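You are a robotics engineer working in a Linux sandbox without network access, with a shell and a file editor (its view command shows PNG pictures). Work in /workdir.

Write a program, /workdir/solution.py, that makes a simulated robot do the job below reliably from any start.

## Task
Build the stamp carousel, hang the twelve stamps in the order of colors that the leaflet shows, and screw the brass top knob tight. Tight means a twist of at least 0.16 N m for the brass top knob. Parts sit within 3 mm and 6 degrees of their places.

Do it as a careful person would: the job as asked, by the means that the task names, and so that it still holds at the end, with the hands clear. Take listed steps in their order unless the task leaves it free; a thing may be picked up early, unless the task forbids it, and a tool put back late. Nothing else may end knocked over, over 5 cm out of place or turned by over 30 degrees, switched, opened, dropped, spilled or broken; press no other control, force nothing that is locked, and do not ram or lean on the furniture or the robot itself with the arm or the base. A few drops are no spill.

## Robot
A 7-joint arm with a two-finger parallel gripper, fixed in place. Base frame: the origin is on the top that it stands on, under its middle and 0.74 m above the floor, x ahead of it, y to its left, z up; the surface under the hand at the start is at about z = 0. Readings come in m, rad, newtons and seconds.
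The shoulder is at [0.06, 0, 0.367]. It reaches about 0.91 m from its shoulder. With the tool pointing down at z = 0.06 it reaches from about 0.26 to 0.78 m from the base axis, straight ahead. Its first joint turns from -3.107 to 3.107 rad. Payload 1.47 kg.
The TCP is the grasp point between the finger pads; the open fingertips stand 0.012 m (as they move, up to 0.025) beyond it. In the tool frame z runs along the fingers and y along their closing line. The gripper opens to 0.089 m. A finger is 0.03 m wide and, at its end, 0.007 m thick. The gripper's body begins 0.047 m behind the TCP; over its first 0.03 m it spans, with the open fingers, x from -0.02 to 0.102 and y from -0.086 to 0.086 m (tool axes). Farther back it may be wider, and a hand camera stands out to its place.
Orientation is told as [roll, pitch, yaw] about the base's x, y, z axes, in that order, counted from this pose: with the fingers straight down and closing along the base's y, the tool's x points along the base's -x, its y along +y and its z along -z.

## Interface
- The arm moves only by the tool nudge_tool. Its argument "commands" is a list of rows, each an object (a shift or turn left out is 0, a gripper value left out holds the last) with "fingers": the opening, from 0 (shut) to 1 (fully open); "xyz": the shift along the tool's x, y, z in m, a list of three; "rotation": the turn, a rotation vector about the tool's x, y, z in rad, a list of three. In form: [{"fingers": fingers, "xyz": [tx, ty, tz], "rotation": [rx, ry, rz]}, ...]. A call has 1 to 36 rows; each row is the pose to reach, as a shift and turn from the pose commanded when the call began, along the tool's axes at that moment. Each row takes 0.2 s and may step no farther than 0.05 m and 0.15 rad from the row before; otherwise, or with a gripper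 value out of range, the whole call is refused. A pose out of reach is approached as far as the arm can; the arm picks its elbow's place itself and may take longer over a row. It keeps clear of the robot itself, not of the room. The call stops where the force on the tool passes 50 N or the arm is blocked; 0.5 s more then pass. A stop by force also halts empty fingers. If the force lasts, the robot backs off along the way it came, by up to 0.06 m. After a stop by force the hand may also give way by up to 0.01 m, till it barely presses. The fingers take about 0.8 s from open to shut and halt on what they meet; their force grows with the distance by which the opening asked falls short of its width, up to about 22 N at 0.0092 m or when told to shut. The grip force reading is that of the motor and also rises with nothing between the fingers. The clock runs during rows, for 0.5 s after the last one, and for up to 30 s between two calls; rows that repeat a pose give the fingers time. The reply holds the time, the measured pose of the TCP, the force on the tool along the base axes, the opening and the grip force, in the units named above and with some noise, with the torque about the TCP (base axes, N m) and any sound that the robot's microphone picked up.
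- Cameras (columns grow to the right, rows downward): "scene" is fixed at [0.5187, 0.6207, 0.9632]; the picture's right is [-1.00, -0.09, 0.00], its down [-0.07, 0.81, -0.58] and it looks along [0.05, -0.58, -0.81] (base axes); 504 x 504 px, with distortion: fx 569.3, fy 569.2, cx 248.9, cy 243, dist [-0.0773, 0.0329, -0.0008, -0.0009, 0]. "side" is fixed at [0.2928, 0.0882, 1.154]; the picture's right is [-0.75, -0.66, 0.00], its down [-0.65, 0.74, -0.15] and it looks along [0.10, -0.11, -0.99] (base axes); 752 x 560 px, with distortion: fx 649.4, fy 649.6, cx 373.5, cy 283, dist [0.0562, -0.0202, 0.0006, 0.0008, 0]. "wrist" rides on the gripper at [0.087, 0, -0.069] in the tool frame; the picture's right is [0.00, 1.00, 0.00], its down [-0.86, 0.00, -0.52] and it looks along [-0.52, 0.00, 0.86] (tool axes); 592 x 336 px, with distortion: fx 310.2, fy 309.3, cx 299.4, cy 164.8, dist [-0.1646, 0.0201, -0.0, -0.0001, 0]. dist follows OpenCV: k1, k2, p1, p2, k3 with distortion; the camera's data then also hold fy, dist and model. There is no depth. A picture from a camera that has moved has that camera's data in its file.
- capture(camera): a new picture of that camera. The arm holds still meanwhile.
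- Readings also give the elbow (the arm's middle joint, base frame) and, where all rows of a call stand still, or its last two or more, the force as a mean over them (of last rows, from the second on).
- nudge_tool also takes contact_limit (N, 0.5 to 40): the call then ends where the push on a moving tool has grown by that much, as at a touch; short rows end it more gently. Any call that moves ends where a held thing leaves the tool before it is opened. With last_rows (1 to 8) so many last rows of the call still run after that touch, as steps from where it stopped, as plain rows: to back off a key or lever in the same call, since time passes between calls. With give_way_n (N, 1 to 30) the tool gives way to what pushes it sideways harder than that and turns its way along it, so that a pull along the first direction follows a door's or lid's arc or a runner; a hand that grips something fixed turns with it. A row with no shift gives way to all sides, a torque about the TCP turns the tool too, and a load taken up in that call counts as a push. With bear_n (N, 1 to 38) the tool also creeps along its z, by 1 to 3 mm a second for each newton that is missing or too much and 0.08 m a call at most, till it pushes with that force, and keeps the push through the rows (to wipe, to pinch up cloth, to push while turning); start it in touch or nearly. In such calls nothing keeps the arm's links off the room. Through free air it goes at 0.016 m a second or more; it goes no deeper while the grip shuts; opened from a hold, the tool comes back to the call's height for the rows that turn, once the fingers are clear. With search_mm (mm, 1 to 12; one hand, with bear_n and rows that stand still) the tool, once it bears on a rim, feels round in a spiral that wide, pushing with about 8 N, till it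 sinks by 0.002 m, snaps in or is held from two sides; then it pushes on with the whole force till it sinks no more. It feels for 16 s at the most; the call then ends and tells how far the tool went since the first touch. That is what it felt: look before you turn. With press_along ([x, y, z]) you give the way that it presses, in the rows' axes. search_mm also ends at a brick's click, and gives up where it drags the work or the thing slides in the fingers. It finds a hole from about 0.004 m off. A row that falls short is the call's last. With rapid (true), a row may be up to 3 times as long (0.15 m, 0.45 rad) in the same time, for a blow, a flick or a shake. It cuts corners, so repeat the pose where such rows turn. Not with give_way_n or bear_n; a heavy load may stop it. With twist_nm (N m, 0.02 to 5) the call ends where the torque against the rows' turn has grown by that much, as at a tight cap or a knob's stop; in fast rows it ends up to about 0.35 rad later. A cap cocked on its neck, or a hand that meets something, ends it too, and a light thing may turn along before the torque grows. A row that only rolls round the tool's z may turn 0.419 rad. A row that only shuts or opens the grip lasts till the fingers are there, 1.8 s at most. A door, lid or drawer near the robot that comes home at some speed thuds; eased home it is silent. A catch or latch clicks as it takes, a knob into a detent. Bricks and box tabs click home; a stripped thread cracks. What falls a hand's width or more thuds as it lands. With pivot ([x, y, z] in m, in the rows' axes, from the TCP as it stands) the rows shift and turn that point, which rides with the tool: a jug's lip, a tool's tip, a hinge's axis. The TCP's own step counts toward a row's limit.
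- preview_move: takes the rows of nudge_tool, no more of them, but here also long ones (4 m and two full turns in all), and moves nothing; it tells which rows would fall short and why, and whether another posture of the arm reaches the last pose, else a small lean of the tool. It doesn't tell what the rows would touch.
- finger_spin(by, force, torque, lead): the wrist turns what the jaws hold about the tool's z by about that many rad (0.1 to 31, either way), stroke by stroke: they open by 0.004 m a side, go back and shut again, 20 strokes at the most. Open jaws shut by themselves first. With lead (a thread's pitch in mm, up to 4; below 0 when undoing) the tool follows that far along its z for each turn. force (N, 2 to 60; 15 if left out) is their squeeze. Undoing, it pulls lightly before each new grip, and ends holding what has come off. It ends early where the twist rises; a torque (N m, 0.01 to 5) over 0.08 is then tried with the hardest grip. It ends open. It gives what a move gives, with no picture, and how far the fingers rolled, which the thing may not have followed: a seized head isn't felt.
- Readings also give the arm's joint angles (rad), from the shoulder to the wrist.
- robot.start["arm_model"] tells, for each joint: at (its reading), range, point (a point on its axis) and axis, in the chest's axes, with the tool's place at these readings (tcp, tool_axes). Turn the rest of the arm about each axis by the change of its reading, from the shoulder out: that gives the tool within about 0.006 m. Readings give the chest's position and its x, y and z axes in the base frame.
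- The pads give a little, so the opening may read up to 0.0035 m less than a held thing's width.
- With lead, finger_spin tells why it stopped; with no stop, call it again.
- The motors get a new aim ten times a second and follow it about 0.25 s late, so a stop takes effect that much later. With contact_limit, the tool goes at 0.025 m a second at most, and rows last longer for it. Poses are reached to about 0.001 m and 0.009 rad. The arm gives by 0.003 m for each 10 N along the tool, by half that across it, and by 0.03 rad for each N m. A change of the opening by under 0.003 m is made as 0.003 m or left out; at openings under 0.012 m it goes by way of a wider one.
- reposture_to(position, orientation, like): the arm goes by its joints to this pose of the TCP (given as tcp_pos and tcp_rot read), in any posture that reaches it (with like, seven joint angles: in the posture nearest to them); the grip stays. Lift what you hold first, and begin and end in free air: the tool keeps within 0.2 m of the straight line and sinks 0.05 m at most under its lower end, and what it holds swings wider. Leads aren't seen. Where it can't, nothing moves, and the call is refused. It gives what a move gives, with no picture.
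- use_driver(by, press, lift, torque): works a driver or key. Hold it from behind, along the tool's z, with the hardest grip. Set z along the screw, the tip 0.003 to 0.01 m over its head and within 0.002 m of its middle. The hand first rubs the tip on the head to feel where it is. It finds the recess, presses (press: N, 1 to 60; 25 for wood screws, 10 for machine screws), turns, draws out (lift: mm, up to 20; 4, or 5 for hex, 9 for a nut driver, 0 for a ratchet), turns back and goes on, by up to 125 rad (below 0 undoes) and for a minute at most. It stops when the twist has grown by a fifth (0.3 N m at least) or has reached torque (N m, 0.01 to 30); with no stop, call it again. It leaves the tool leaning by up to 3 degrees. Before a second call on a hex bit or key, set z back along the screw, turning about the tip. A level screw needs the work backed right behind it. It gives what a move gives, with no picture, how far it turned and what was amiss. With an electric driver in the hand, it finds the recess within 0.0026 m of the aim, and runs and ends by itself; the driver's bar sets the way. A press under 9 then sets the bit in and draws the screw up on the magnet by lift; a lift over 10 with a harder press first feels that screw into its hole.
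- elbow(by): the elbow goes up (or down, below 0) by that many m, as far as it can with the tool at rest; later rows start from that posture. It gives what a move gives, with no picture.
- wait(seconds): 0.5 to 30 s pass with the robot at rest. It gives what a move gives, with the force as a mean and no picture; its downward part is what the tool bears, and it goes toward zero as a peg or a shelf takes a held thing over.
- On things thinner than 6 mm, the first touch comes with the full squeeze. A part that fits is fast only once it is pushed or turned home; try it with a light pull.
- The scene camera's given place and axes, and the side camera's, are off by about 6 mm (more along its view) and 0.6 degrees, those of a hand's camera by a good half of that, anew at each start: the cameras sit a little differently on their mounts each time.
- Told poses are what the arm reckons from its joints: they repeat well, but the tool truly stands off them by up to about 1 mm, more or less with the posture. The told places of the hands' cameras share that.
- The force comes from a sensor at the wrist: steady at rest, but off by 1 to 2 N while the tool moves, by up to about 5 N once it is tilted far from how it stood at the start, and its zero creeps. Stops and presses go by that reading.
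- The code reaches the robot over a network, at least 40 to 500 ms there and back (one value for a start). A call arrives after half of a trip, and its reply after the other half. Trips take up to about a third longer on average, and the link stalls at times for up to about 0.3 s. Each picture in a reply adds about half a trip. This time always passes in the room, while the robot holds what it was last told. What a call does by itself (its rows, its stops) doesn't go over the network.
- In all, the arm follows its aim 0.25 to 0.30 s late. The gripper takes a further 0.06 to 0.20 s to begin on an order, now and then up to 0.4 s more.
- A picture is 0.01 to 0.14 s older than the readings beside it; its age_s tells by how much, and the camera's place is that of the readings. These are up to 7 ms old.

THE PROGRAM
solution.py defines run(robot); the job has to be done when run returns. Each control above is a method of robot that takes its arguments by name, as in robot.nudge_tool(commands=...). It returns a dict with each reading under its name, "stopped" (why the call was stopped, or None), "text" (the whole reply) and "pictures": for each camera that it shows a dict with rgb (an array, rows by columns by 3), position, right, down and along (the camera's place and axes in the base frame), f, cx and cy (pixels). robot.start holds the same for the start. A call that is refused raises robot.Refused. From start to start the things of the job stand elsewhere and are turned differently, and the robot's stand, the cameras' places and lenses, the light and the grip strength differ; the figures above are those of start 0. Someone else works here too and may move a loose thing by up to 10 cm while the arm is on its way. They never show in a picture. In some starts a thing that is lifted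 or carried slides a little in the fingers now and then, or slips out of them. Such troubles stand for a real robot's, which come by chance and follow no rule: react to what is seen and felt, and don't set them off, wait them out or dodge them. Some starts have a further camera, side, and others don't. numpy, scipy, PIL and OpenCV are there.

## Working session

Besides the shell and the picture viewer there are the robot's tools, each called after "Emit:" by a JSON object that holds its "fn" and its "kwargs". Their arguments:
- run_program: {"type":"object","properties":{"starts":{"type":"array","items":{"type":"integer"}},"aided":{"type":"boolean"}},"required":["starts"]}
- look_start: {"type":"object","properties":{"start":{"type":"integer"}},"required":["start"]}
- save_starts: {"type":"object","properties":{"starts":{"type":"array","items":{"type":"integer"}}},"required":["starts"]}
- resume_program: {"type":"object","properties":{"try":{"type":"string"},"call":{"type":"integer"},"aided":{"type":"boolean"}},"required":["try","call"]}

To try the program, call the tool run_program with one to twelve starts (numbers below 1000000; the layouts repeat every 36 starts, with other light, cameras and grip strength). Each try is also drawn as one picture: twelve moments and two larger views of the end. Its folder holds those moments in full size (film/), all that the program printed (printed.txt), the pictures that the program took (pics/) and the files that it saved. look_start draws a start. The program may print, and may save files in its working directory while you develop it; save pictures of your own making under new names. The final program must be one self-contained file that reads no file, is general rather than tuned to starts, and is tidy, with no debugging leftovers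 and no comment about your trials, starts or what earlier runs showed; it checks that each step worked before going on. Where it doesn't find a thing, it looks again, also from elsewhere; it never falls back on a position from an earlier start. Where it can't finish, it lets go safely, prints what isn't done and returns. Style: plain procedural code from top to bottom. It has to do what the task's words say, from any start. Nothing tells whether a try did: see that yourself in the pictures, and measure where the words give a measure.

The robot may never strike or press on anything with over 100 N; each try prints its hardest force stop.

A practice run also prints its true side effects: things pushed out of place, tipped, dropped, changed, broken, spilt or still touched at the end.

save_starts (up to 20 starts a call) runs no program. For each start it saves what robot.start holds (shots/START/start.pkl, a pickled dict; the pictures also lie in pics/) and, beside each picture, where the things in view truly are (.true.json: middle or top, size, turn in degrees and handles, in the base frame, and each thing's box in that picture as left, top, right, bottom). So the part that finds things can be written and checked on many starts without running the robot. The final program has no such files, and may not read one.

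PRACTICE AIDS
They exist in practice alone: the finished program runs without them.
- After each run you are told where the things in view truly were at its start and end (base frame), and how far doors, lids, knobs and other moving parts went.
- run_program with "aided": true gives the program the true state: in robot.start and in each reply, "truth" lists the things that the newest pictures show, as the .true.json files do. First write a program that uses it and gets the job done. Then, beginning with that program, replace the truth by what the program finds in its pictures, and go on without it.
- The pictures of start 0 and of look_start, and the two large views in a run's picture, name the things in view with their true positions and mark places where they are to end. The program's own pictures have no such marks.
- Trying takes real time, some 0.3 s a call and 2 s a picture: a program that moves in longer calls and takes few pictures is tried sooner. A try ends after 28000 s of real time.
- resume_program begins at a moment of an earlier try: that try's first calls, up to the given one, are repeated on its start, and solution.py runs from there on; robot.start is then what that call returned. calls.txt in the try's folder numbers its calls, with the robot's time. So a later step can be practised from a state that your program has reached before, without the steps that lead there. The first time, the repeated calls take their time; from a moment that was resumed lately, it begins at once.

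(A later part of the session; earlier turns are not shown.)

View /workdir/view/a.png

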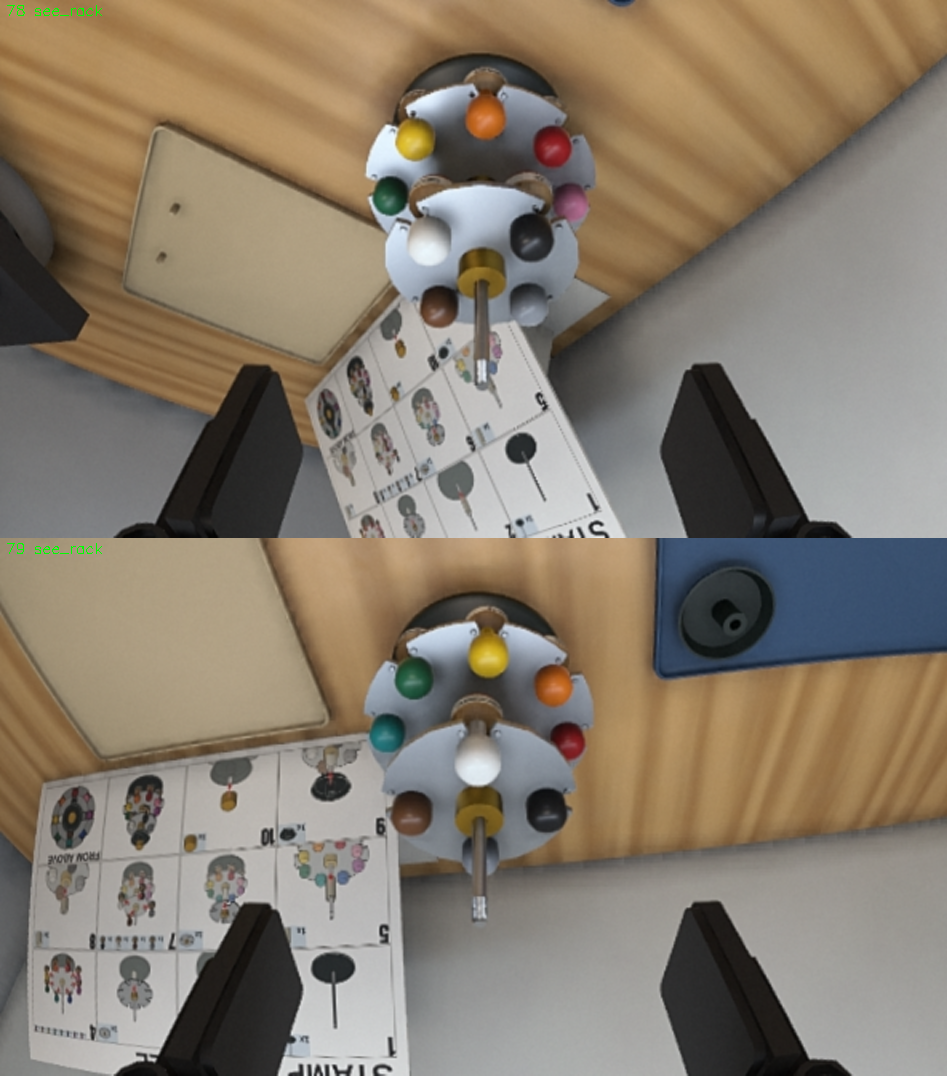

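```bash
cd /workdir && ls && wc -l src/*.py && cat mk.sh && cat src/a_head.py src/b_shapes.py
```

```text
__pycache__
dev
mk.sh
pics
runs
shots
solution.py
src
start0
tools.py
view
    5 src/a_head.py
  110 src/b_shapes.py
  380 src/c_vision.py
  160 src/d_finding.py
  149 src/e_motion.py
  191 src/f_room.py
  262 src/g_looking.py
  591 src/h_handling.py
   68 src/i_run.py
 1916 total
#!/bin/bash
# usage: mk.sh [final | experiment.py]
cd /workdir
if [ "$1" = final ]; then cat src/*.py | grep -v " seen'\] = " > solution.py; else cat src/*.py $1 dev/dbg.py > solution.py; fi
python -m py_compile solution.py && wc -l solution.py
import cv2
import numpy as np
from scipy.optimize import linear_sum_assignment
from scipy.spatial.transform import Rotation

# ---------------------------------------------------------------- the parts

# Round parts as stacks of convex slices; a slice is a list of (radius, height) rings in mm.
SLICES = {
    'stand': [[(69.8, 0), (70, 7), (5, 22)], [(4, 23), (4, 227), (2.9, 229)]],
    'long sleeve': [[(10, 0), (10, 49.6)], [(10, 49.6)], [(5.7, 49.6)]],
    'short sleeve': [[(10, 0), (10, 25.6)], [(10, 25.6)], [(5.7, 25.6)]],
    'large rack': [[(13.9, 3.3), (13.9, 19.8)], [(13.9, 19.8)], [(4.1, 19.8)]],
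    'small rack': [[(13.9, 3.3), (13.9, 19.8)], [(13.9, 19.8)], [(4.1, 19.8)]],
    'dish': [[(35.7, 12.5)], [(31.3, 2.5)], [(9, 3.5), (9, 27)], [(9, 27)], [(4.1, 27)]],
    'knob': [[(13.8, 0), (14, 18), (8.8, 21.4), (1, 23.4)], [(14, 18)]],
    'stamp': [[(14, 0), (15.2, 3.3), (15.1, 11.8)], [(4.7, 13.5), (4.7, 35)],
              [(10.6, 35.6), (11.7, 40.5), (11.7, 48), (9.7, 53), (6, 55.3)]],
}
SLICES.update(foot=SLICES['stamp'][:1], head=SLICES['stamp'][2:])
# Racks: number of slots, radius of the disc, of a slot's bottom and of a hung stamp.
RACKS = {'large rack': (8, 0.0802, 0.0569, 0.0621), 'small rack': (4, 0.0582, 0.0349, 0.0401)}
DISC, HALF_SLOT, MOUTH = 0.003, 0.0057, 0.0087
HEAD_UNDERSIDE, ROD_TOP, TRAY_FLOOR = 0.0356, 0.229, 0.004
UP = np.array([0.0, 0.0, 1.0])


def turn(vector):
    return Rotation.from_rotvec(vector).as_matrix()


def heading(angle):
    return np.array([np.cos(angle), np.sin(angle), 0.0])


def wrap(angle, period=2 * np.pi):
    return (angle + period / 2) % period - period / 2


def make_thing(kind, position, yaw=0.0):
    return {'kind': kind, 'p': np.array(position, float), 'R': turn(UP * yaw)}


def yaw_of(thing):
    return np.arctan2(thing['R'][1, 0], thing['R'][0, 0])


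def ring_points(rings):
    angles = np.linspace(0, 2 * np.pi, 48, endpoint=False)
    return np.vstack([np.c_[r * np.cos(angles), r * np.sin(angles), np.full(48, z)] for r, z in rings]) / 1000


def disc_outline(kind):
    """Counter-clockwise corners of a rack's slotted disc."""
    slots, radius, bottom, _ = RACKS[kind]
    mouth = np.arcsin(MOUTH / radius)
    throat = radius - 0.005
    wall = [(throat, -HALF_SLOT, 0), (bottom, -HALF_SLOT, 0), (bottom, HALF_SLOT, 0), (throat, HALF_SLOT, 0)]
    rim = [radius * heading(a) for a in np.linspace(mouth, 2 * np.pi / slots - mouth, 5)]
    sector = np.array(wall + rim)
    return np.vstack([sector @ turn(UP * 2 * np.pi * k / slots).T for k in range(slots)])


def box_corners(xs, ys, zs):
    return np.array([(x, y, z) for x in xs for y in ys for z in zs])


def surface_points(profiles):
    """Points all over a round part, about 8 mm apart."""
    points = []
    for profile in profiles:
        for lower, upper in zip(profile, profile[1:]):
            for r, z in np.linspace(lower, upper, int(np.linalg.norm(upper - lower) / 0.008) + 2):
                points += [r * heading(a) + z * UP
                           for a in np.linspace(0, 2 * np.pi, int(r / 0.0014) + 4, endpoint=False)]
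    return np.array(points)


SHEET_LEAN = turn([1.053, 0, 0])
MESHES = {kind: [ring_points(rings) for rings in slices] for kind, slices in SLICES.items()}
MESHES['leaflet'] = [np.array([(x, y, 0) for x in (-0.211, 0.211) for y in (0, 0.304)]) @ SHEET_LEAN.T]
DISCS = {kind: disc_outline(kind) for kind in RACKS}
PROFILES = {kind: [np.array(rings) / 1000 for rings in slices] for kind, slices in SLICES.items()}
for rack_kind, rack_size in RACKS.items():
    PROFILES[rack_kind].append(np.array([(rack_size[1], 0), (rack_size[1], DISC), (0.02, DISC)]))
PROFILES['dish'].append(np.array([(0.0325, 0), (0.038, 0.013)]))
SURFACES = {kind: surface_points(profiles) for kind, profiles in PROFILES.items()}
SURFACES['leaflet'] = box_corners(np.linspace(-0.211, 0.211, 30), np.linspace(0, 0.304, 22), [0]) @ SHEET_LEAN.T
HEIGHTS = {kind: max(mesh[:, 2].max() for mesh in meshes) for kind, meshes in MESHES.items()}
RADII = {kind: points[:, 0].max() for kind, points in SURFACES.items()}


def pitch_of(kind):
    return 2 * np.pi / RACKS[kind][0]


def middle_of(thing):
    return thing['p'] + HEIGHTS[thing['kind']] / 2 * thing['R'][:, 2]


def is_upright(thing):
    return thing['R'][2, 2] > 0.93


def gap_across(first, second):
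    """The level distance between the middles of two things."""
    return np.linalg.norm((middle_of(first) - middle_of(second))[:2])


def runs_into(thing, other):
    """Whether the core of a thing lies partly inside another thing."""
    own = (thing['p'] + (SURFACES[thing['kind']] * (0.5, 0.5, 1)) @ thing['R'].T - other['p']) @ other['R']
    radii, heights = np.hypot(own[:, 0], own[:, 1]), own[:, 2]
    return any((radii < np.interp(heights + 0.002, profile[:, 1], profile[:, 0], 0, 0) - 0.002).any()
               for profile in PROFILES[other['kind']])
```

```bash
cd /workdir && cat src/i_run.py
```

```text
# ---------------------------------------------------------------- the job

def persist(step, robot, *arguments):
    """Carries out a step, starting it anew when something goes wrong on the way."""
    for attempt in range(6):
        try:
            return step(robot, *arguments)
        except (RuntimeError, robot.Refused) as trouble:
            if attempt == 5:
                raise
            print(f'Trying again: {trouble}.')
            if holding() is None and state['reply']['gripper_width'] < 0.02:
                set_fingers(robot, 0.034)
                line(robot, state['p'] - 0.04 * state['R'][:, 2], step=0.01)


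def get_ready(robot):
    survey(robot)
    read_leaflet(robot)


def add(robot, kind, seat):
    """Puts the next part of a kind on the rod."""
    thing = max((t for t in things_at('table', 'lost') if t['kind'] == kind), key=lambda t: radius_of(t['p']))
    thing['seat'] = seat
    persist(screw_on if kind == 'knob' else mount, robot, thing)


def let_down_here(robot):
    line(robot, state['p'] - held_height() * UP, step=0.005, contact_limit=3)
    release(robot, 'lost')


def let_go(robot):
    """Leaves the hand empty and clear of the work."""
    for way in (put_down, let_down_here):
        try:
            if holding() is not None:
                way(robot)
        except Exception as trouble:
            print(f'While letting go: {trouble}.')
    line(robot, [*state['p'][:2], HIGHEST_HAND], contact_limit=10)


def run(robot):
    start_up(robot)
    try:
        persist(get_ready, robot)
        add(robot, 'long sleeve', 0.022)
        add(robot, 'large rack', 0.072)
        fill_rack(robot, part('large rack'))
        add(robot, 'long sleeve', 0.092)
        add(robot, 'small rack', 0.142)
        fill_rack(robot, part('small rack'))
        add(robot, 'short sleeve', 0.162)
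        add(robot, 'dish', 0.188)
        add(robot, 'knob', 0.2235)
        persist(check_stamps, robot, part('small rack'))
        if things_at('lost'):
            raise RuntimeError('a stamp has left its slot')
        print('Done.')
    except Exception as trouble:
        missing = sorted({thing['kind'] for thing in things_at('table', 'lost', 'hand')})
        print(f"Not done: {trouble}. Not in place: {', '.join(missing) or 'no part that was found'}. "
              f"The knob {'is' if state['tight'] else 'is not'} tight.")
        let_go(robot)
```

```bash
cd /workdir && cat src/h_handling.py
```

```text
# ---------------------------------------------------------------- picking up and putting down

def lean_of(held):
    """The lean of the hand at which a held part is upright."""
    return np.arctan2(-held['R'][0, 2], -held['R'][2, 2])


def carrying_pose(held, place, yaw):
    """The tool pose at which a held part stands upright at a place."""
    R = posture(yaw, lean_of(held))
    return place - R @ held['p'], R


def in_tool(thing, p, R):
    """A part as the fingers hold it when they shut at a tool pose: they centre it between them."""
    own_p, own_R = R.T @ (thing['p'] - p), R.T @ thing['R']
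    square_up = np.cross(own_R[:, 2], own_R[:, 2] * (1, 0, 1))
    return dict(thing, p=own_p * (1, 0, 1), R=turn(square_up) @ own_R)


def grasp_pose(thing, yaw, lean):
    """The tool pose at which the fingers take a part as deeply as they may."""
    width, _, lowest, _ = GRIPS[thing['kind']]
    R, axis = posture(yaw, lean), thing['R'][:, 2]
    if is_upright(thing) or thing['kind'] not in ON_ITS_SIDE:
        up, lean = axis, -np.arcsin(R[:, 0] @ axis)
        across = 0.0 if thing['kind'] == 'long sleeve' else 0.013 * lean
        grip = thing['p'] + lowest * axis
    else:
        up, across = UP, np.clip(0.015 * lean, -0.012, 0.012)
        grip = thing['p'] + (0.045 if thing['kind'] == 'stamp' else 0.55 * HEIGHTS[thing['kind']]) * axis
        grip[2] = max(grip[2] - width / 2, 0) + 0.002
    return grip + (0.015 - abs(across)) * abs(np.sin(lean)) * up - R @ (across, 0, fingertip(width)), R


def suits(held, spare=0.0):
    """Whether a part can go to its place as it is held, with so much lean to spare."""
    lean = lean_of(held)
    if abs(lean) > 0.9 - spare:
        return False
    p, R = carrying_pose(held, held.get('seat', 0) * UP, 0)
    width, _, lowest, _ = GRIPS[held['kind']]
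    fingertips = hand_corners(p, R, hand_blocks(width)[:2])[:, 2].min() - held.get('seat', 0)
    if held['kind'] == 'stamp':
        return spare - 0.05 < lean < 0.55 - spare and HEAD_UNDERSIDE + 0.0005 < fingertips < 0.05
    return fingertips > min(lowest, 0.004) - 0.002 and room(p, R, width, SURFACES['stand']) > 0.0015 + 0.02 * spare


def end_for_end(sleeve):
    return dict(sleeve, p=sleeve['p'] + HEIGHTS[sleeve['kind']] * sleeve['R'][:, 2], R=sleeve['R'] * (1, -1, -1))


def grasps(thing):
    """Ways to take a part; those cost least that suit its place, then those that let it be stood up."""
    width, opening, _, best_lean = GRIPS[thing['kind']]
    yaws, leans = azimuth(thing['p']) - np.arange(0.3, 5.6, 0.15), best_lean + 0.05 * np.arange(-32, 20)
    if not is_upright(thing):
        leans, opening = np.arange(-0.95, 0.9, 0.1), width + 0.012
    if abs(thing['R'][2, 2]) < 0.93:
        yaws = np.arctan2(thing['R'][1, 2], thing['R'][0, 2]) + np.array([0, np.pi])[:, None] + np.array([-0.2, 0, 0.2])
    plans = []
    for lean in leans[np.abs(leans) < 0.96]:
        for k, yaw in enumerate(np.ravel(yaws)):
            p, R = grasp_pose(thing, yaw, lean)
            if k == 0 or thing['R'][2, 2] < 0.9999:
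                held = in_tool(thing, p, R)
                unfit = (2 * abs(lean_of(held) - best_lean) + 6 * (not suits(held, 0.08))
                         + 6 * (abs(lean_of(held)) > 0.95)
                         + 5 * abs(thing['R'][:, 2] @ R[:, 1]))
            plans.append({'cost': unfit + 0.3 * abs(wrap(yaw - azimuth(p) + 1.6)),
                          'yaw': yaw, 'lean': lean, 'opening': opening,
                          'thing': thing, 'poses': [(p - back * R[:, 2], R) for back in (0, 0.035, 0.075)]})
    return plans


def plan_grasp(thing, refused=()):
    """The best way to take a part, but for those near the refused ones; None if there is no room for any."""
    plans = grasps(thing) + (grasps(end_for_end(thing)) if 'sleeve' in thing['kind'] and not is_upright(thing) else [])
    for other in refused:
        plans = [plan for plan in plans
                 if abs(wrap(plan['yaw'] - other['yaw'])) + abs(plan['lean'] - other['lean']) > 0.25]
    plan = best_plan(plans, obstacles(but=[thing]))
    if plan is not None:
        thing.update(plan['thing'])
    return plan


def is_itself(view, found, thing):
    """Whether a part found at a thing's place is that thing."""
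    if not is_seen(found):
        return False
    others = [other for other in in_sight() if other is not thing]
    colour = head_colour([view], found, others) if thing['kind'] == 'stamp' else None
    return colour is None or colour_gaps([colour], [thing['colour']])[0, 0] < 0.45


def grip(robot, thing, p, R):
    """Shuts the fingers on a part at a tool pose; tells whether they hold it."""
    width, opening = GRIPS[thing['kind']][0], state['reply']['gripper_width']
    line(robot, p, R, step=0.005, contact_limit=4)
    # Beside a fallen part, a finger may land on a tray's rim and still reach below the part's middle.
    arrived = np.linalg.norm(state['p'] - p) < (0.004 if is_upright(thing) else 0.008)
    if arrived and abs(set_fingers(robot, 0) - width) < 0.004:
        thing.update(in_tool(thing, state['p'], state['R']), where='hand')
        return True
    set_fingers(robot, opening)
    line(robot, state['p'] - 0.06 * R[:, 2])
    return False


def pick(robot, thing):
    """Picks a part up from the table, wherever it is by now; tells whether there was room for that."""
    refused = []
    for _ in range(6):
        before, sought = dict(thing), thing['where'] == 'lost'
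        if sought:
            hunt(robot, thing)
        plan = plan_grasp(thing, refused)
        if plan is None:
            return False
        travel(robot, *plan['poses'][-1], plan['opening'])
        view = look(robot)
        found = settle([view], thing, in_sight(), 0.012)
        state['part seen'] = found['match'], view['tool_R'].T @ (found['p'] - thing['p'])
        if is_itself(view, found, thing):
            unmoved = is_upright(thing) and gap_across(found, thing) < 0.004
            thing.update(R=found['R'], p=thing['p'] if unmoved else found['p'])
        elif not (sought and gap_across(before, thing) < 0.004):
            thing['where'] = 'lost'
            continue
        if grip(robot, thing, *grasp_pose(thing, plan['yaw'], plan['lean'])):
            lift(robot)
            return True
        refused.append(plan)
        thing['where'] = 'lost'
    raise RuntimeError(f"the {thing['name']} can't be picked up")


def lift(robot):
    """Lifts what is held off the table; next to the robot's own plate, the hand draws back as it rises."""
    p, R = state['p'], state['R']
    if min(room(p + rise * UP, R, state['reply']['gripper_width'], ROBOT_PLATE, holding())
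           for rise in (0.02, 0.04, 0.07)) < 0.01:
        line(robot, p + 0.004 * UP - 0.02 * R[:, 2], step=0.004, contact_limit=12)
        line(robot, state['p'] + 0.02 * UP + 0.025 * heading(np.arctan2(-R[1, 2], -R[0, 2])),
             step=0.008, contact_limit=12)
    follow(robot, straight((state['p'], R), (state['p'] + 0.014 * UP, R), 0.007)
           + straight((state['p'] + 0.014 * UP, R), (state['p'] + 0.065 * UP, R), 0.02))


def release(robot, where):
    """Opens the fingers and draws them back along their length."""
    held = holding()
    held.update(in_world(held), where=where)
    set_fingers(robot, GRIPS[held['kind']][0] + 0.011)
    start, loose, clear = [(state['p'] - back * state['R'][:, 2], state['R']) for back in (0, 0.02, 0.06)]
    follow(robot, straight(start, loose, 0.008) + straight(loose, clear, 0.02))


def resting_pose(held, spot, yaw, lean):
    """The tool pose at which a held part touches the table, its middle over a spot."""
    R = posture(yaw, lean)
    return spot - (R @ middle_of(held)) * (1, 1, 0) - (cloud([held]) @ R[2]).min() * UP, R


def flat_spots(size):
    """Places with level ground for a part of a size: where the racks lay, and the bare table round the stand."""
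    spots = []
    for home in state['homes']:
        spare = RADII[home['kind']] - size
        if home['kind'] in RACKS and spare >= 0:
            spots += [home['p'] + spare * heading(azimuth(home['p']) + np.pi + aside)
                      for aside in (-1.6, -0.5, 0.5, 1.6)]
    for radius in (0.13 + size, 0.19 + size) if state['stand']['where'] == 'table' else ():
        for angle in np.arange(0, 2 * np.pi, 0.3):
            spot = state['stand']['p'] * (1, 1, 0) + radius * heading(angle)
            if is_on_the_table(spot, 0) and all(np.linalg.norm(spot - home['p']) > RADII[home['kind']] + size + 0.05
                                                for home in state['homes']):
                spots.append(spot)
    return spots


def put_down(robot):
    """Stands the held part on a free spot, or else lays it there so that it can be taken more handily."""
    held, points = holding(), obstacles()
    upright, size, plans = lean_of(held), max(RADII[held['kind']], HEIGHTS[held['kind']] / 2), []
    leans = [upright] + [upright - np.sign(upright) * ON_ITS_SIDE[kind][0]
                         for kind in ON_ITS_SIDE if kind == held['kind']]
    for spot in flat_spots(size):
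        gap = np.linalg.norm((points - spot)[:, :2], axis=1).min() - size
        for roll in np.arange(0.4, 5.6, 0.3) if gap > 0.02 else ():
            yaw = azimuth(spot) - roll
            for lean in [lean for lean in leans if abs(lean) < 1.05]:
                p, R = resting_pose(held, spot, yaw, lean)
                poses = [(p, R), (p + 0.03 * UP, R), (p - 0.06 * R[:, 2], R)]
                if lean != upright:
                    steep = posture(yaw + np.pi * (upright < 0), -0.95)
                    poses += [(spot + 0.015 * UP - back * steep[:, 2], steep) for back in (0.02, 0.095)]
                cost = 0.1 / min(gap, 0.07) + 4 * abs(radius_of(spot) - 0.42) + 0.3 * abs(roll - 1.6)
                plans.append({'cost': cost + 8 * (lean != upright), 'opening': GRIPS[held['kind']][1], 'poses': poses})
    plan = best_plan(plans, points)
    if plan is None:
        raise RuntimeError(f"there is no room to put the {held['name']} down")
    p, R = plan['poses'][0]
    travel(robot, p + 0.03 * UP, R)
    line(robot, p - 0.012 * UP, R, step=0.004, contact_limit=2.5)
    height = p[2] + R[2] @ held['p']
    release(robot, 'table')
    held['p'][2] = height
    if is_upright(held):
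        held['R'] = turn(UP * yaw_of(held))


def part_in_the_way(thing):
    """The loose part nearest to a thing that there is room to take."""
    grip_place = dict(thing, p=thing['p'] + 0.3 * HEIGHTS[thing['kind']] * thing['R'][:, 2])
    for other in sorted(things_at('table'), key=lambda other: gap_across(other, grip_place) - RADII[other['kind']]):
        near = gap_across(other, grip_place) < 0.1 + RADII[other['kind']]
        if other is not thing and near and plan_grasp(other) is not None:
            return other
    raise RuntimeError(f"there is no room to take the {thing['name']}")


def fetch(robot, thing):
    """Gets a part into the fingers as its place needs it; sets aside what is in the way, or takes a new grip."""
    for _ in range(9):
        if thing['where'] == 'hand' and suits(thing):
            return
        if holding() is not None:
            put_down(robot)
        if not pick(robot, thing):
            pick(robot, part_in_the_way(thing))
    raise RuntimeError(f"the {thing['name']} can't be gripped as its place needs")


# ---------------------------------------------------------------- threading parts onto the rod

def on_rod(held, height, yaw):
    return carrying_pose(held, state['stand']['p'] * (1, 1, 0) + height * UP, yaw)


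def held_height():
    return in_world(holding())['p'][2]


def is_by_the_rod(thing, distance):
    return np.linalg.norm((thing['p'] - state['stand']['p'])[:2]) < distance


def threading_yaw(held):
    plans = []
    for roll in np.arange(0.4, 5.6, 0.2):
        yaw = azimuth(state['stand']['p']) - roll
        p, R = on_rod(held, held['seat'], yaw)
        plans.append({'cost': 0.5 * abs(roll - 1.4), 'yaw': yaw, 'opening': GRIPS[held['kind']][0] + 0.011,
                      'poses': [(p, R), (p - 0.06 * R[:, 2], R), on_rod(held, ROD_TOP + 0.03, yaw)]})
    plan = best_plan(plans, obstacles(but=things_at('stand') + [state['stand']]))
    if plan is None:
        raise RuntimeError(f"there is no room to put the {held['name']} on the rod")
    return plan['yaw']


def steer(robot, p, R):
    """Goes to a pose, more closely than one move does, unless something is in the way."""
    for _ in range(3):
        if not line(robot, p, R, step=0.005, contact_limit=8) or np.linalg.norm((state['p'] - p)[:2]) < 0.0007:
            return


def lower_to_seat(robot, seat):
    """Lowers the held part along the rod, easing it on where it binds; tells whether it came to rest."""
    unloaded, seated, stuck = np.array(state['reply']['contact_force']), min(seat + 0.004, ROD_TOP - 0.0043), False
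    for _ in range(8):
        if line(robot, state['p'] - (held_height() - seat + 0.01) * UP, step=0.005, contact_limit=4):
            return False
        before = held_height()
        if before < seated:
            break
        search = {'search_mm': 4} if stuck else {}
        note(robot.nudge_tool(commands=[{}] * (1 if search else 25), bear_n=6,
                              press_along=[float(v) for v in -state['R'][2]], **search))
        check_grip()
        stuck = held_height() > before - 0.002
        if (stuck and search) or held_height() < seated or not is_by_the_rod(in_world(holding()), 0.009):
            break
        push = (np.array(note(robot.wait(seconds=0.5))['contact_force']) - unloaded) * (1, 1, 0)
        line(robot, state['p'] + np.clip(0.0003 * push, -0.0012, 0.0012))
    return True


def thread(robot, thing):
    """Slides a part down the rod to its seat and keeps hold of it; a wide part is set down to seek a moved stand."""
    fetch(robot, thing)
    stand = state['stand']
    if stand['where'] == 'lost' or not has_stayed(robot):
        stand['where'] = 'lost'
        if RADII[thing['kind']] > 0.03:
            put_down(robot)
        measure_rod(robot)
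        fetch(robot, thing)
    yaw = threading_yaw(thing)
    travel(robot, *on_rod(thing, ROD_TOP + 0.02, yaw))
    steer(robot, *on_rod(thing, ROD_TOP + 0.01, yaw))
    rests = lower_to_seat(robot, thing['seat'])
    state['seat seen'] = held_height() - thing['seat'], in_world(thing)['p'] - stand['p']
    if not (rests and is_by_the_rod(in_world(thing), 0.009)
            and held_height() < min(thing['seat'] + 0.015, ROD_TOP - 0.0015)):
        line(robot, state['p'] + (ROD_TOP + 0.03 - held_height()) * UP, step=0.005, contact_limit=15)
        put_down(robot)
        measure_rod(robot)
        raise RuntimeError(f"the {thing['name']} didn't go down to its seat")


def is_on_its_seat(robot, thing):
    """Whether a part that left the fingers by the rod is on its seat; if so, that is noted."""
    if thing['where'] != 'lost' or not is_by_the_rod(thing, 0.02):
        return False
    seated = make_thing(thing['kind'], state['stand']['p'] * (1, 1, 0) + thing['seat'] * UP)
    for rolls in ((-1.1, -2.5), (-0.4, -1.8)):
        views = look_twice(robot, state['stand']['p'] + 0.17 * UP, rolls, distance=0.23)
        found = settle(views, seated, things_at('stand', 'rack'), 0.008)
        state['on seat seen'] = found['match'], found['p'] - seated['p']
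        if found['match'] > 0.42:
            thing.update(where='stand', R=found['R'])
            arrange()
            measure_rod(robot, views)
            return True
    return False


def mount(robot, thing):
    """Puts a part on the rod and lets go of it, unless it has slid there by itself."""
    if thing['where'] == 'stand' or is_on_its_seat(robot, thing):
        return
    thread(robot, thing)
    release(robot, 'lost')
    if not is_on_its_seat(robot, thing):
        raise RuntimeError(f"the {thing['name']} isn't on its seat")


# ---------------------------------------------------------------- hanging the stamps

# How far a stamp's neck moves sideways in its slot before it takes the rack along.
NECK_PLAY = 0.0012


def hanging_pose(held, rack, angle, out=0.0, up=0.0):
    """The tool pose at which a held stamp is at its place in a slot at an angle, or so far outside and above it."""
    return carrying_pose(held, hanging_place(rack, angle) + out * heading(angle) + up * UP, angle + np.pi)


def hanging_side(rack, angles, sweep):
    """The best of the angles round the rod to work at and then swing clockwise by the sweep; None if none will do."""
    stamp = make_thing('stamp', np.zeros(3))
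    held = in_tool(stamp, *grasp_pose(stamp, 0, GRIPS['stamp'][3]))
    plans = [{'cost': abs(wrap(angle + np.pi - azimuth(rack['p']) + 0.9)), 'angle': angle, 'opening': 0.035,
              'poses': [hanging_pose(held, rack, angle, 0.037)]
              + [hanging_pose(held, rack, angle - swing) for swing in np.linspace(0, sweep, 3)]}
             for angle in angles]
    plan = best_plan(plans, obstacles(but=things_at('stand', 'rack') + [state['stand']]))
    return None if plan is None else plan['angle']


def stamps_of(rack):
    return [thing for thing in state['things'] if thing.get('rack') is rack]


def see_turn(view, rack):
    """Notes how a rack is turned, by its slots and its stamps' colours; tells whether the view shows it on the rod."""
    count, pitch = RACKS[rack['kind']][0], pitch_of(rack['kind'])
    hung = [stamp for stamp in stamps_of(rack) if stamp['where'] == 'rack']
    others = [thing for thing in in_sight() if not any(thing is own for own in hung + [rack])] + carried()
    found = settle([view], together(rack, hung), others, 0.006)
    state[rack['kind'] + ' seen'] = found['match'], found['p'] - rack['p'], yaw_of(found), wrap(yaw_of(found) - yaw_of(rack))
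    if found['match'] < 0.45 or np.linalg.norm(found['p'] - rack['p']) > 0.003:
        return False
    likeness = np.zeros(count)
    for k in range(count):
        colour = head_colour([view], make_thing('stamp', hanging_place(rack, yaw_of(found) + k * pitch)), others)
        for stamp in hung if colour is not None else ():
            likeness[k - stamp['slot']] += max(0.35 - colour_gaps([colour], [stamp['colour']])[0, 0], -0.25)
    state[rack['kind'] + ' colours seen'] = len(hung), likeness[0], likeness[1:].max()
    slots_on = np.argmax(likeness) if likeness[0] < -0.1 and likeness.max() > 0.15 else 0
    rack['R'] = turn(UP * (yaw_of(found) + slots_on * pitch))
    arrange()
    return True


def see_rack(robot, rack, angle):
    """Looks down on a rack from one side, notes how the racks are turned, and gives the picture."""
    for attempt in range(3):
        view = look_at(robot, rack['p'] + 0.03 * heading(angle), angle + np.pi + 0.4 * attempt, 0.7, 0.28)
        if view is not None and see_turn(view, rack):
            if rack['kind'] == 'small rack':
                see_turn(view, part('large rack'))
            return view
        measure_rod(robot)
    raise RuntimeError(f"the {rack['name']} can't be made out on the rod")


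def inspect_slot(robot, stamp, side):
    """Looks whether a stamp hangs straight in its slot, clear of the studs at the mouth; notes where it is."""
    rack = stamp['rack']
    view = see_rack(robot, rack, side + wrap(slot_angle(stamp) - side) / 2)
    others = [thing for thing in in_sight() if thing is not stamp]
    place, outward = hanging_place(rack, slot_angle(stamp)), heading(slot_angle(stamp))
    heads = [settle([view], make_thing('head', place + out * outward), [t for t in others if t is not rack], 0.005)
             for out in (0, 0.011)]
    head = max(heads, key=lambda head: head['match'])
    foot = settle([view], dict(head, kind='foot'), others + [head], 0.006)
    askew = is_seen(foot) and (foot['p'] - head['p']) @ outward > 0.0007
    state['head seen'] = head['match'], turn(-UP * slot_angle(stamp)) @ (head['p'] - place), foot['match'], (foot['p'] - head['p']) @ outward
    stamp.update(p=head['p'], R=head['R'], where='rack' if is_seen(head) else 'lost',
                 checked=is_seen(head) and np.linalg.norm(head['p'] - place) < 0.004 and not askew)


def check_stamps(robot, top_rack):
    """Looks at the racks from all round; a hung stamp whose slot is seen without it counts as lost."""
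    views = [see_rack(robot, top_rack, azimuth(top_rack['p']) + np.pi + roll) for roll in (-0.9, -2.8, -4.7)]
    for stamp in things_at('rack'):
        others = [thing for thing in in_sight() if thing is not stamp]
        heads = [settle([view], make_thing('head', stamp['p']), others) for view in views]
        state[stamp['name'] + ' hung seen'] = [np.array([head['shown'], head['match'], gap_across(head, stamp)]) for head in heads]
        if (any(head['shown'] > 0.5 for head in heads)
                and not any(is_seen(head) and gap_across(head, stamp) < 0.004 for head in heads)):
            stamp.update(where='lost', checked=False)


def insert_stamp(robot, stamp, side):
    """Fetches a stamp and slides its neck into its slot from outside."""
    rack = stamp['rack']
    fetch(robot, stamp)
    see_rack(robot, rack, side + wrap(slot_angle(stamp) - side) / 2)
    if stamp_at_hand([stamp], side) is None:
        raise RuntimeError(f"the {rack['name']} has been turned")
    outside, inside = [hanging_pose(stamp, rack, slot_angle(stamp), out, 0.01) for out in (0.037, 0)]
    travel(robot, *outside)
    line(robot, *inside, step=0.004, contact_limit=3)
    if np.linalg.norm(state['p'] - inside[0]) > 0.006:
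        line(robot, *outside, step=0.005)
        put_down(robot)
        raise RuntimeError(f"the {stamp['name']} didn't go into its slot")


def take_hung_stamp(robot, stamp):
    p, R = grasp_pose(stamp, slot_angle(stamp) + np.pi, GRIPS['stamp'][3])
    travel(robot, p - 0.05 * R[:, 2], R, GRIPS['stamp'][1])
    if not grip(robot, stamp, p, R):
        raise RuntimeError(f"the {stamp['name']} can't be gripped in its slot")


def angle_round_rod(place):
    return np.arctan2(*(place - state['stand']['p'])[1::-1])


def seat_stamp(robot, stamp, end):
    """Turns the rack by the held stamp, whose neck is in its slot, to an end angle, and lets the stamp down."""
    rack, start = stamp['rack'], slot_angle(stamp)
    play = np.sign(wrap(end - start)) * NECK_PLAY / RACKS[rack['kind']][3]
    try:
        follow(robot, straight((state['p'], state['R']), hanging_pose(stamp, rack, start, 0, 0.008), 0.004)
               + spaced(lambda s: hanging_pose(stamp, rack, start + s * (wrap(end - start) + play), 0, 0.008), 0.005),
               contact_limit=8)
        line(robot, *hanging_pose(stamp, rack, angle_round_rod(in_world(stamp)['p']) - play, 0, -0.003),
             step=0.003, contact_limit=2.5)
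        release(robot, 'rack')
    finally:
        place = (stamp if holding() is None else in_world(stamp))['p']
        rack['R'] = turn(UP * (angle_round_rod(place) - stamp['slot'] * pitch_of(rack['kind'])))
        stamp['checked'] = False
        arrange()


def stamp_at_hand(stamps, side):
    """Of these stamps, the one whose slot is nearest to a side and has room for the hand; None if there is none."""
    for stamp in sorted(stamps, key=lambda stamp: abs(wrap(slot_angle(stamp) - side))):
        angle = slot_angle(stamp)
        if abs(wrap(angle - side)) < 1.3 and hanging_side(stamp['rack'], [angle], 0) is not None:
            return stamp
    return None


def waiting_stamps(rack):
    return [stamp for stamp in stamps_of(rack) if not stamp.get('checked')]


def misalignment(rack):
    """How far a rack is turned from where the leaflet shows it over the large rack."""
    return wrap(yaw_of(rack) - yaw_of(part('large rack')))


def end_angle(stamp, side):
    """Where to leave a slot: so that the next one comes to the working side, or at last as the leaflet shows it."""
    rack, pitch = stamp['rack'], pitch_of(stamp['rack']['kind'])
    aligned = slot_angle(stamp) - misalignment(rack)
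    if all(other is stamp for other in waiting_stamps(rack)):
        if abs(misalignment(rack)) < 0.3 or abs(wrap(aligned - side + pitch / 2)) < pitch / 2 + 0.25:
            return aligned
    return side - pitch


def working_side(rack):
    side = hanging_side(rack, np.arange(0, 2 * np.pi, 0.1), pitch_of(rack['kind']))
    if side is None:
        raise RuntimeError(f"there is no room to hang stamps on the {rack['name']}")
    return side


def serve_slot(robot, rack):
    """Hangs the stamp of the slot at hand, or takes hold of it if it hangs there, and turns the rack on by it."""
    side = working_side(rack)
    stamp = stamp_at_hand(waiting_stamps(rack), side) or stamp_at_hand(stamps_of(rack), side)
    if stamp is None:
        raise RuntimeError(f"no slot of the {rack['name']} can be reached")
    if stamp['where'] == 'rack' or (stamp['where'] == 'lost' and is_by_the_rod(stamp, 0.11)):
        if holding() is not None:
            put_down(robot)
        inspect_slot(robot, stamp, side)
    if stamp['where'] == 'rack':
        take_hung_stamp(robot, stamp)
    else:
        insert_stamp(robot, stamp, side)
    seat_stamp(robot, stamp, end_angle(stamp, side))
    inspect_slot(robot, stamp, side)


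def number_slots(robot, rack):
    """Counts an empty rack's slots so that, filled in turn, it ends lined up with the large rack."""
    count, pitch, side = RACKS[rack['kind']][0], pitch_of(rack['kind']), working_side(rack)
    see_rack(robot, rack, side)
    last = np.argmin(np.abs(wrap(yaw_of(part('large rack')) + np.arange(count) * pitch - side + pitch / 2)))
    first = stamp_at_hand(stamps_of(rack), side)
    if first is not None:
        rack['R'] = turn(UP * (slot_angle(first) - (last + 1) * pitch))


def fill_rack(robot, rack):
    """Hangs a rack's stamps one after the other from the same side, turning the rack on by a slot each time."""
    persist(number_slots, robot, rack)
    for round_number in range(4 * RACKS[rack['kind']][0]):
        persist(serve_slot, robot, rack)
        if not waiting_stamps(rack) and abs(misalignment(rack)) < 0.035 + 0.002 * round_number:
            persist(check_stamps, robot, rack)
            if not waiting_stamps(rack):
                return
    raise RuntimeError(f"the stamps don't hang on the {rack['name']} as they should")


# ---------------------------------------------------------------- the knob

TIGHT_KNOB = 0.2163


def see_knob(robot, knob):
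    """Notes how high the knob sits on the rod, or that it isn't there."""
    views = look_twice(robot, state['stand']['p'] + 0.21 * UP, slant=0.9, distance=0.22)
    trials = [make_thing('knob', state['stand']['p'] * (1, 1, 0) + height * UP)
              for height in np.linspace(TIGHT_KNOB, knob['seat'], 4)]
    fit(views, trials, np.array([0.003, 0.003, 0.003, 0, 0, 0]))
    found = max(trials, key=lambda trial: trial['match'])
    state['knob seen'] = found['match'], found['p'] - state['stand']['p']
    knob.update(p=found['p'], R=found['R'], where='stand' if is_seen(found) else 'lost')


def screw_on(robot, knob):
    """Sets the knob on the rod and turns it down till it is tight."""
    if knob['where'] == 'lost' and is_by_the_rod(knob, 0.02):
        see_knob(robot, knob)
    if knob['where'] == 'stand':
        p, R = grasp_pose(knob, azimuth(knob['p']) - 1.4, 0)
        travel(robot, p + 0.03 * UP, R, GRIPS['knob'][1])
        steer(robot, p, R)
    else:
        thread(robot, knob)
        knob.update(in_world(knob), where='stand')
        if np.linalg.norm((state['p'] - knob['p'])[:2]) > 0.001 or state['R'][2, 2] > -0.9995:
            set_fingers(robot, 0.042)
            on_top = make_thing('knob', [*state['stand']['p'][:2], knob['p'][2]])
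            steer(robot, *grasp_pose(on_top, np.arctan2(state['R'][1, 1], state['R'][0, 1]) - np.pi / 2, 0))
    # Weak fingers slip before they reach the higher twist; the lower one is still above what counts as tight.
    for torque in (0.24, 0.24, 0.24, 0.19):
        if note(robot.finger_spin(by=15, force=15, torque=torque, lead=1.25))['stopped']:
            break
    tight = 'torque' in str(state['reply']['stopped'])
    line(robot, state['p'] + 0.05 * UP)
    see_knob(robot, knob)
    if not tight or knob['where'] != 'stand' or knob['p'][2] > TIGHT_KNOB + 0.003:
        raise RuntimeError("the knob didn't come tight")
    state['tight'] = True
```

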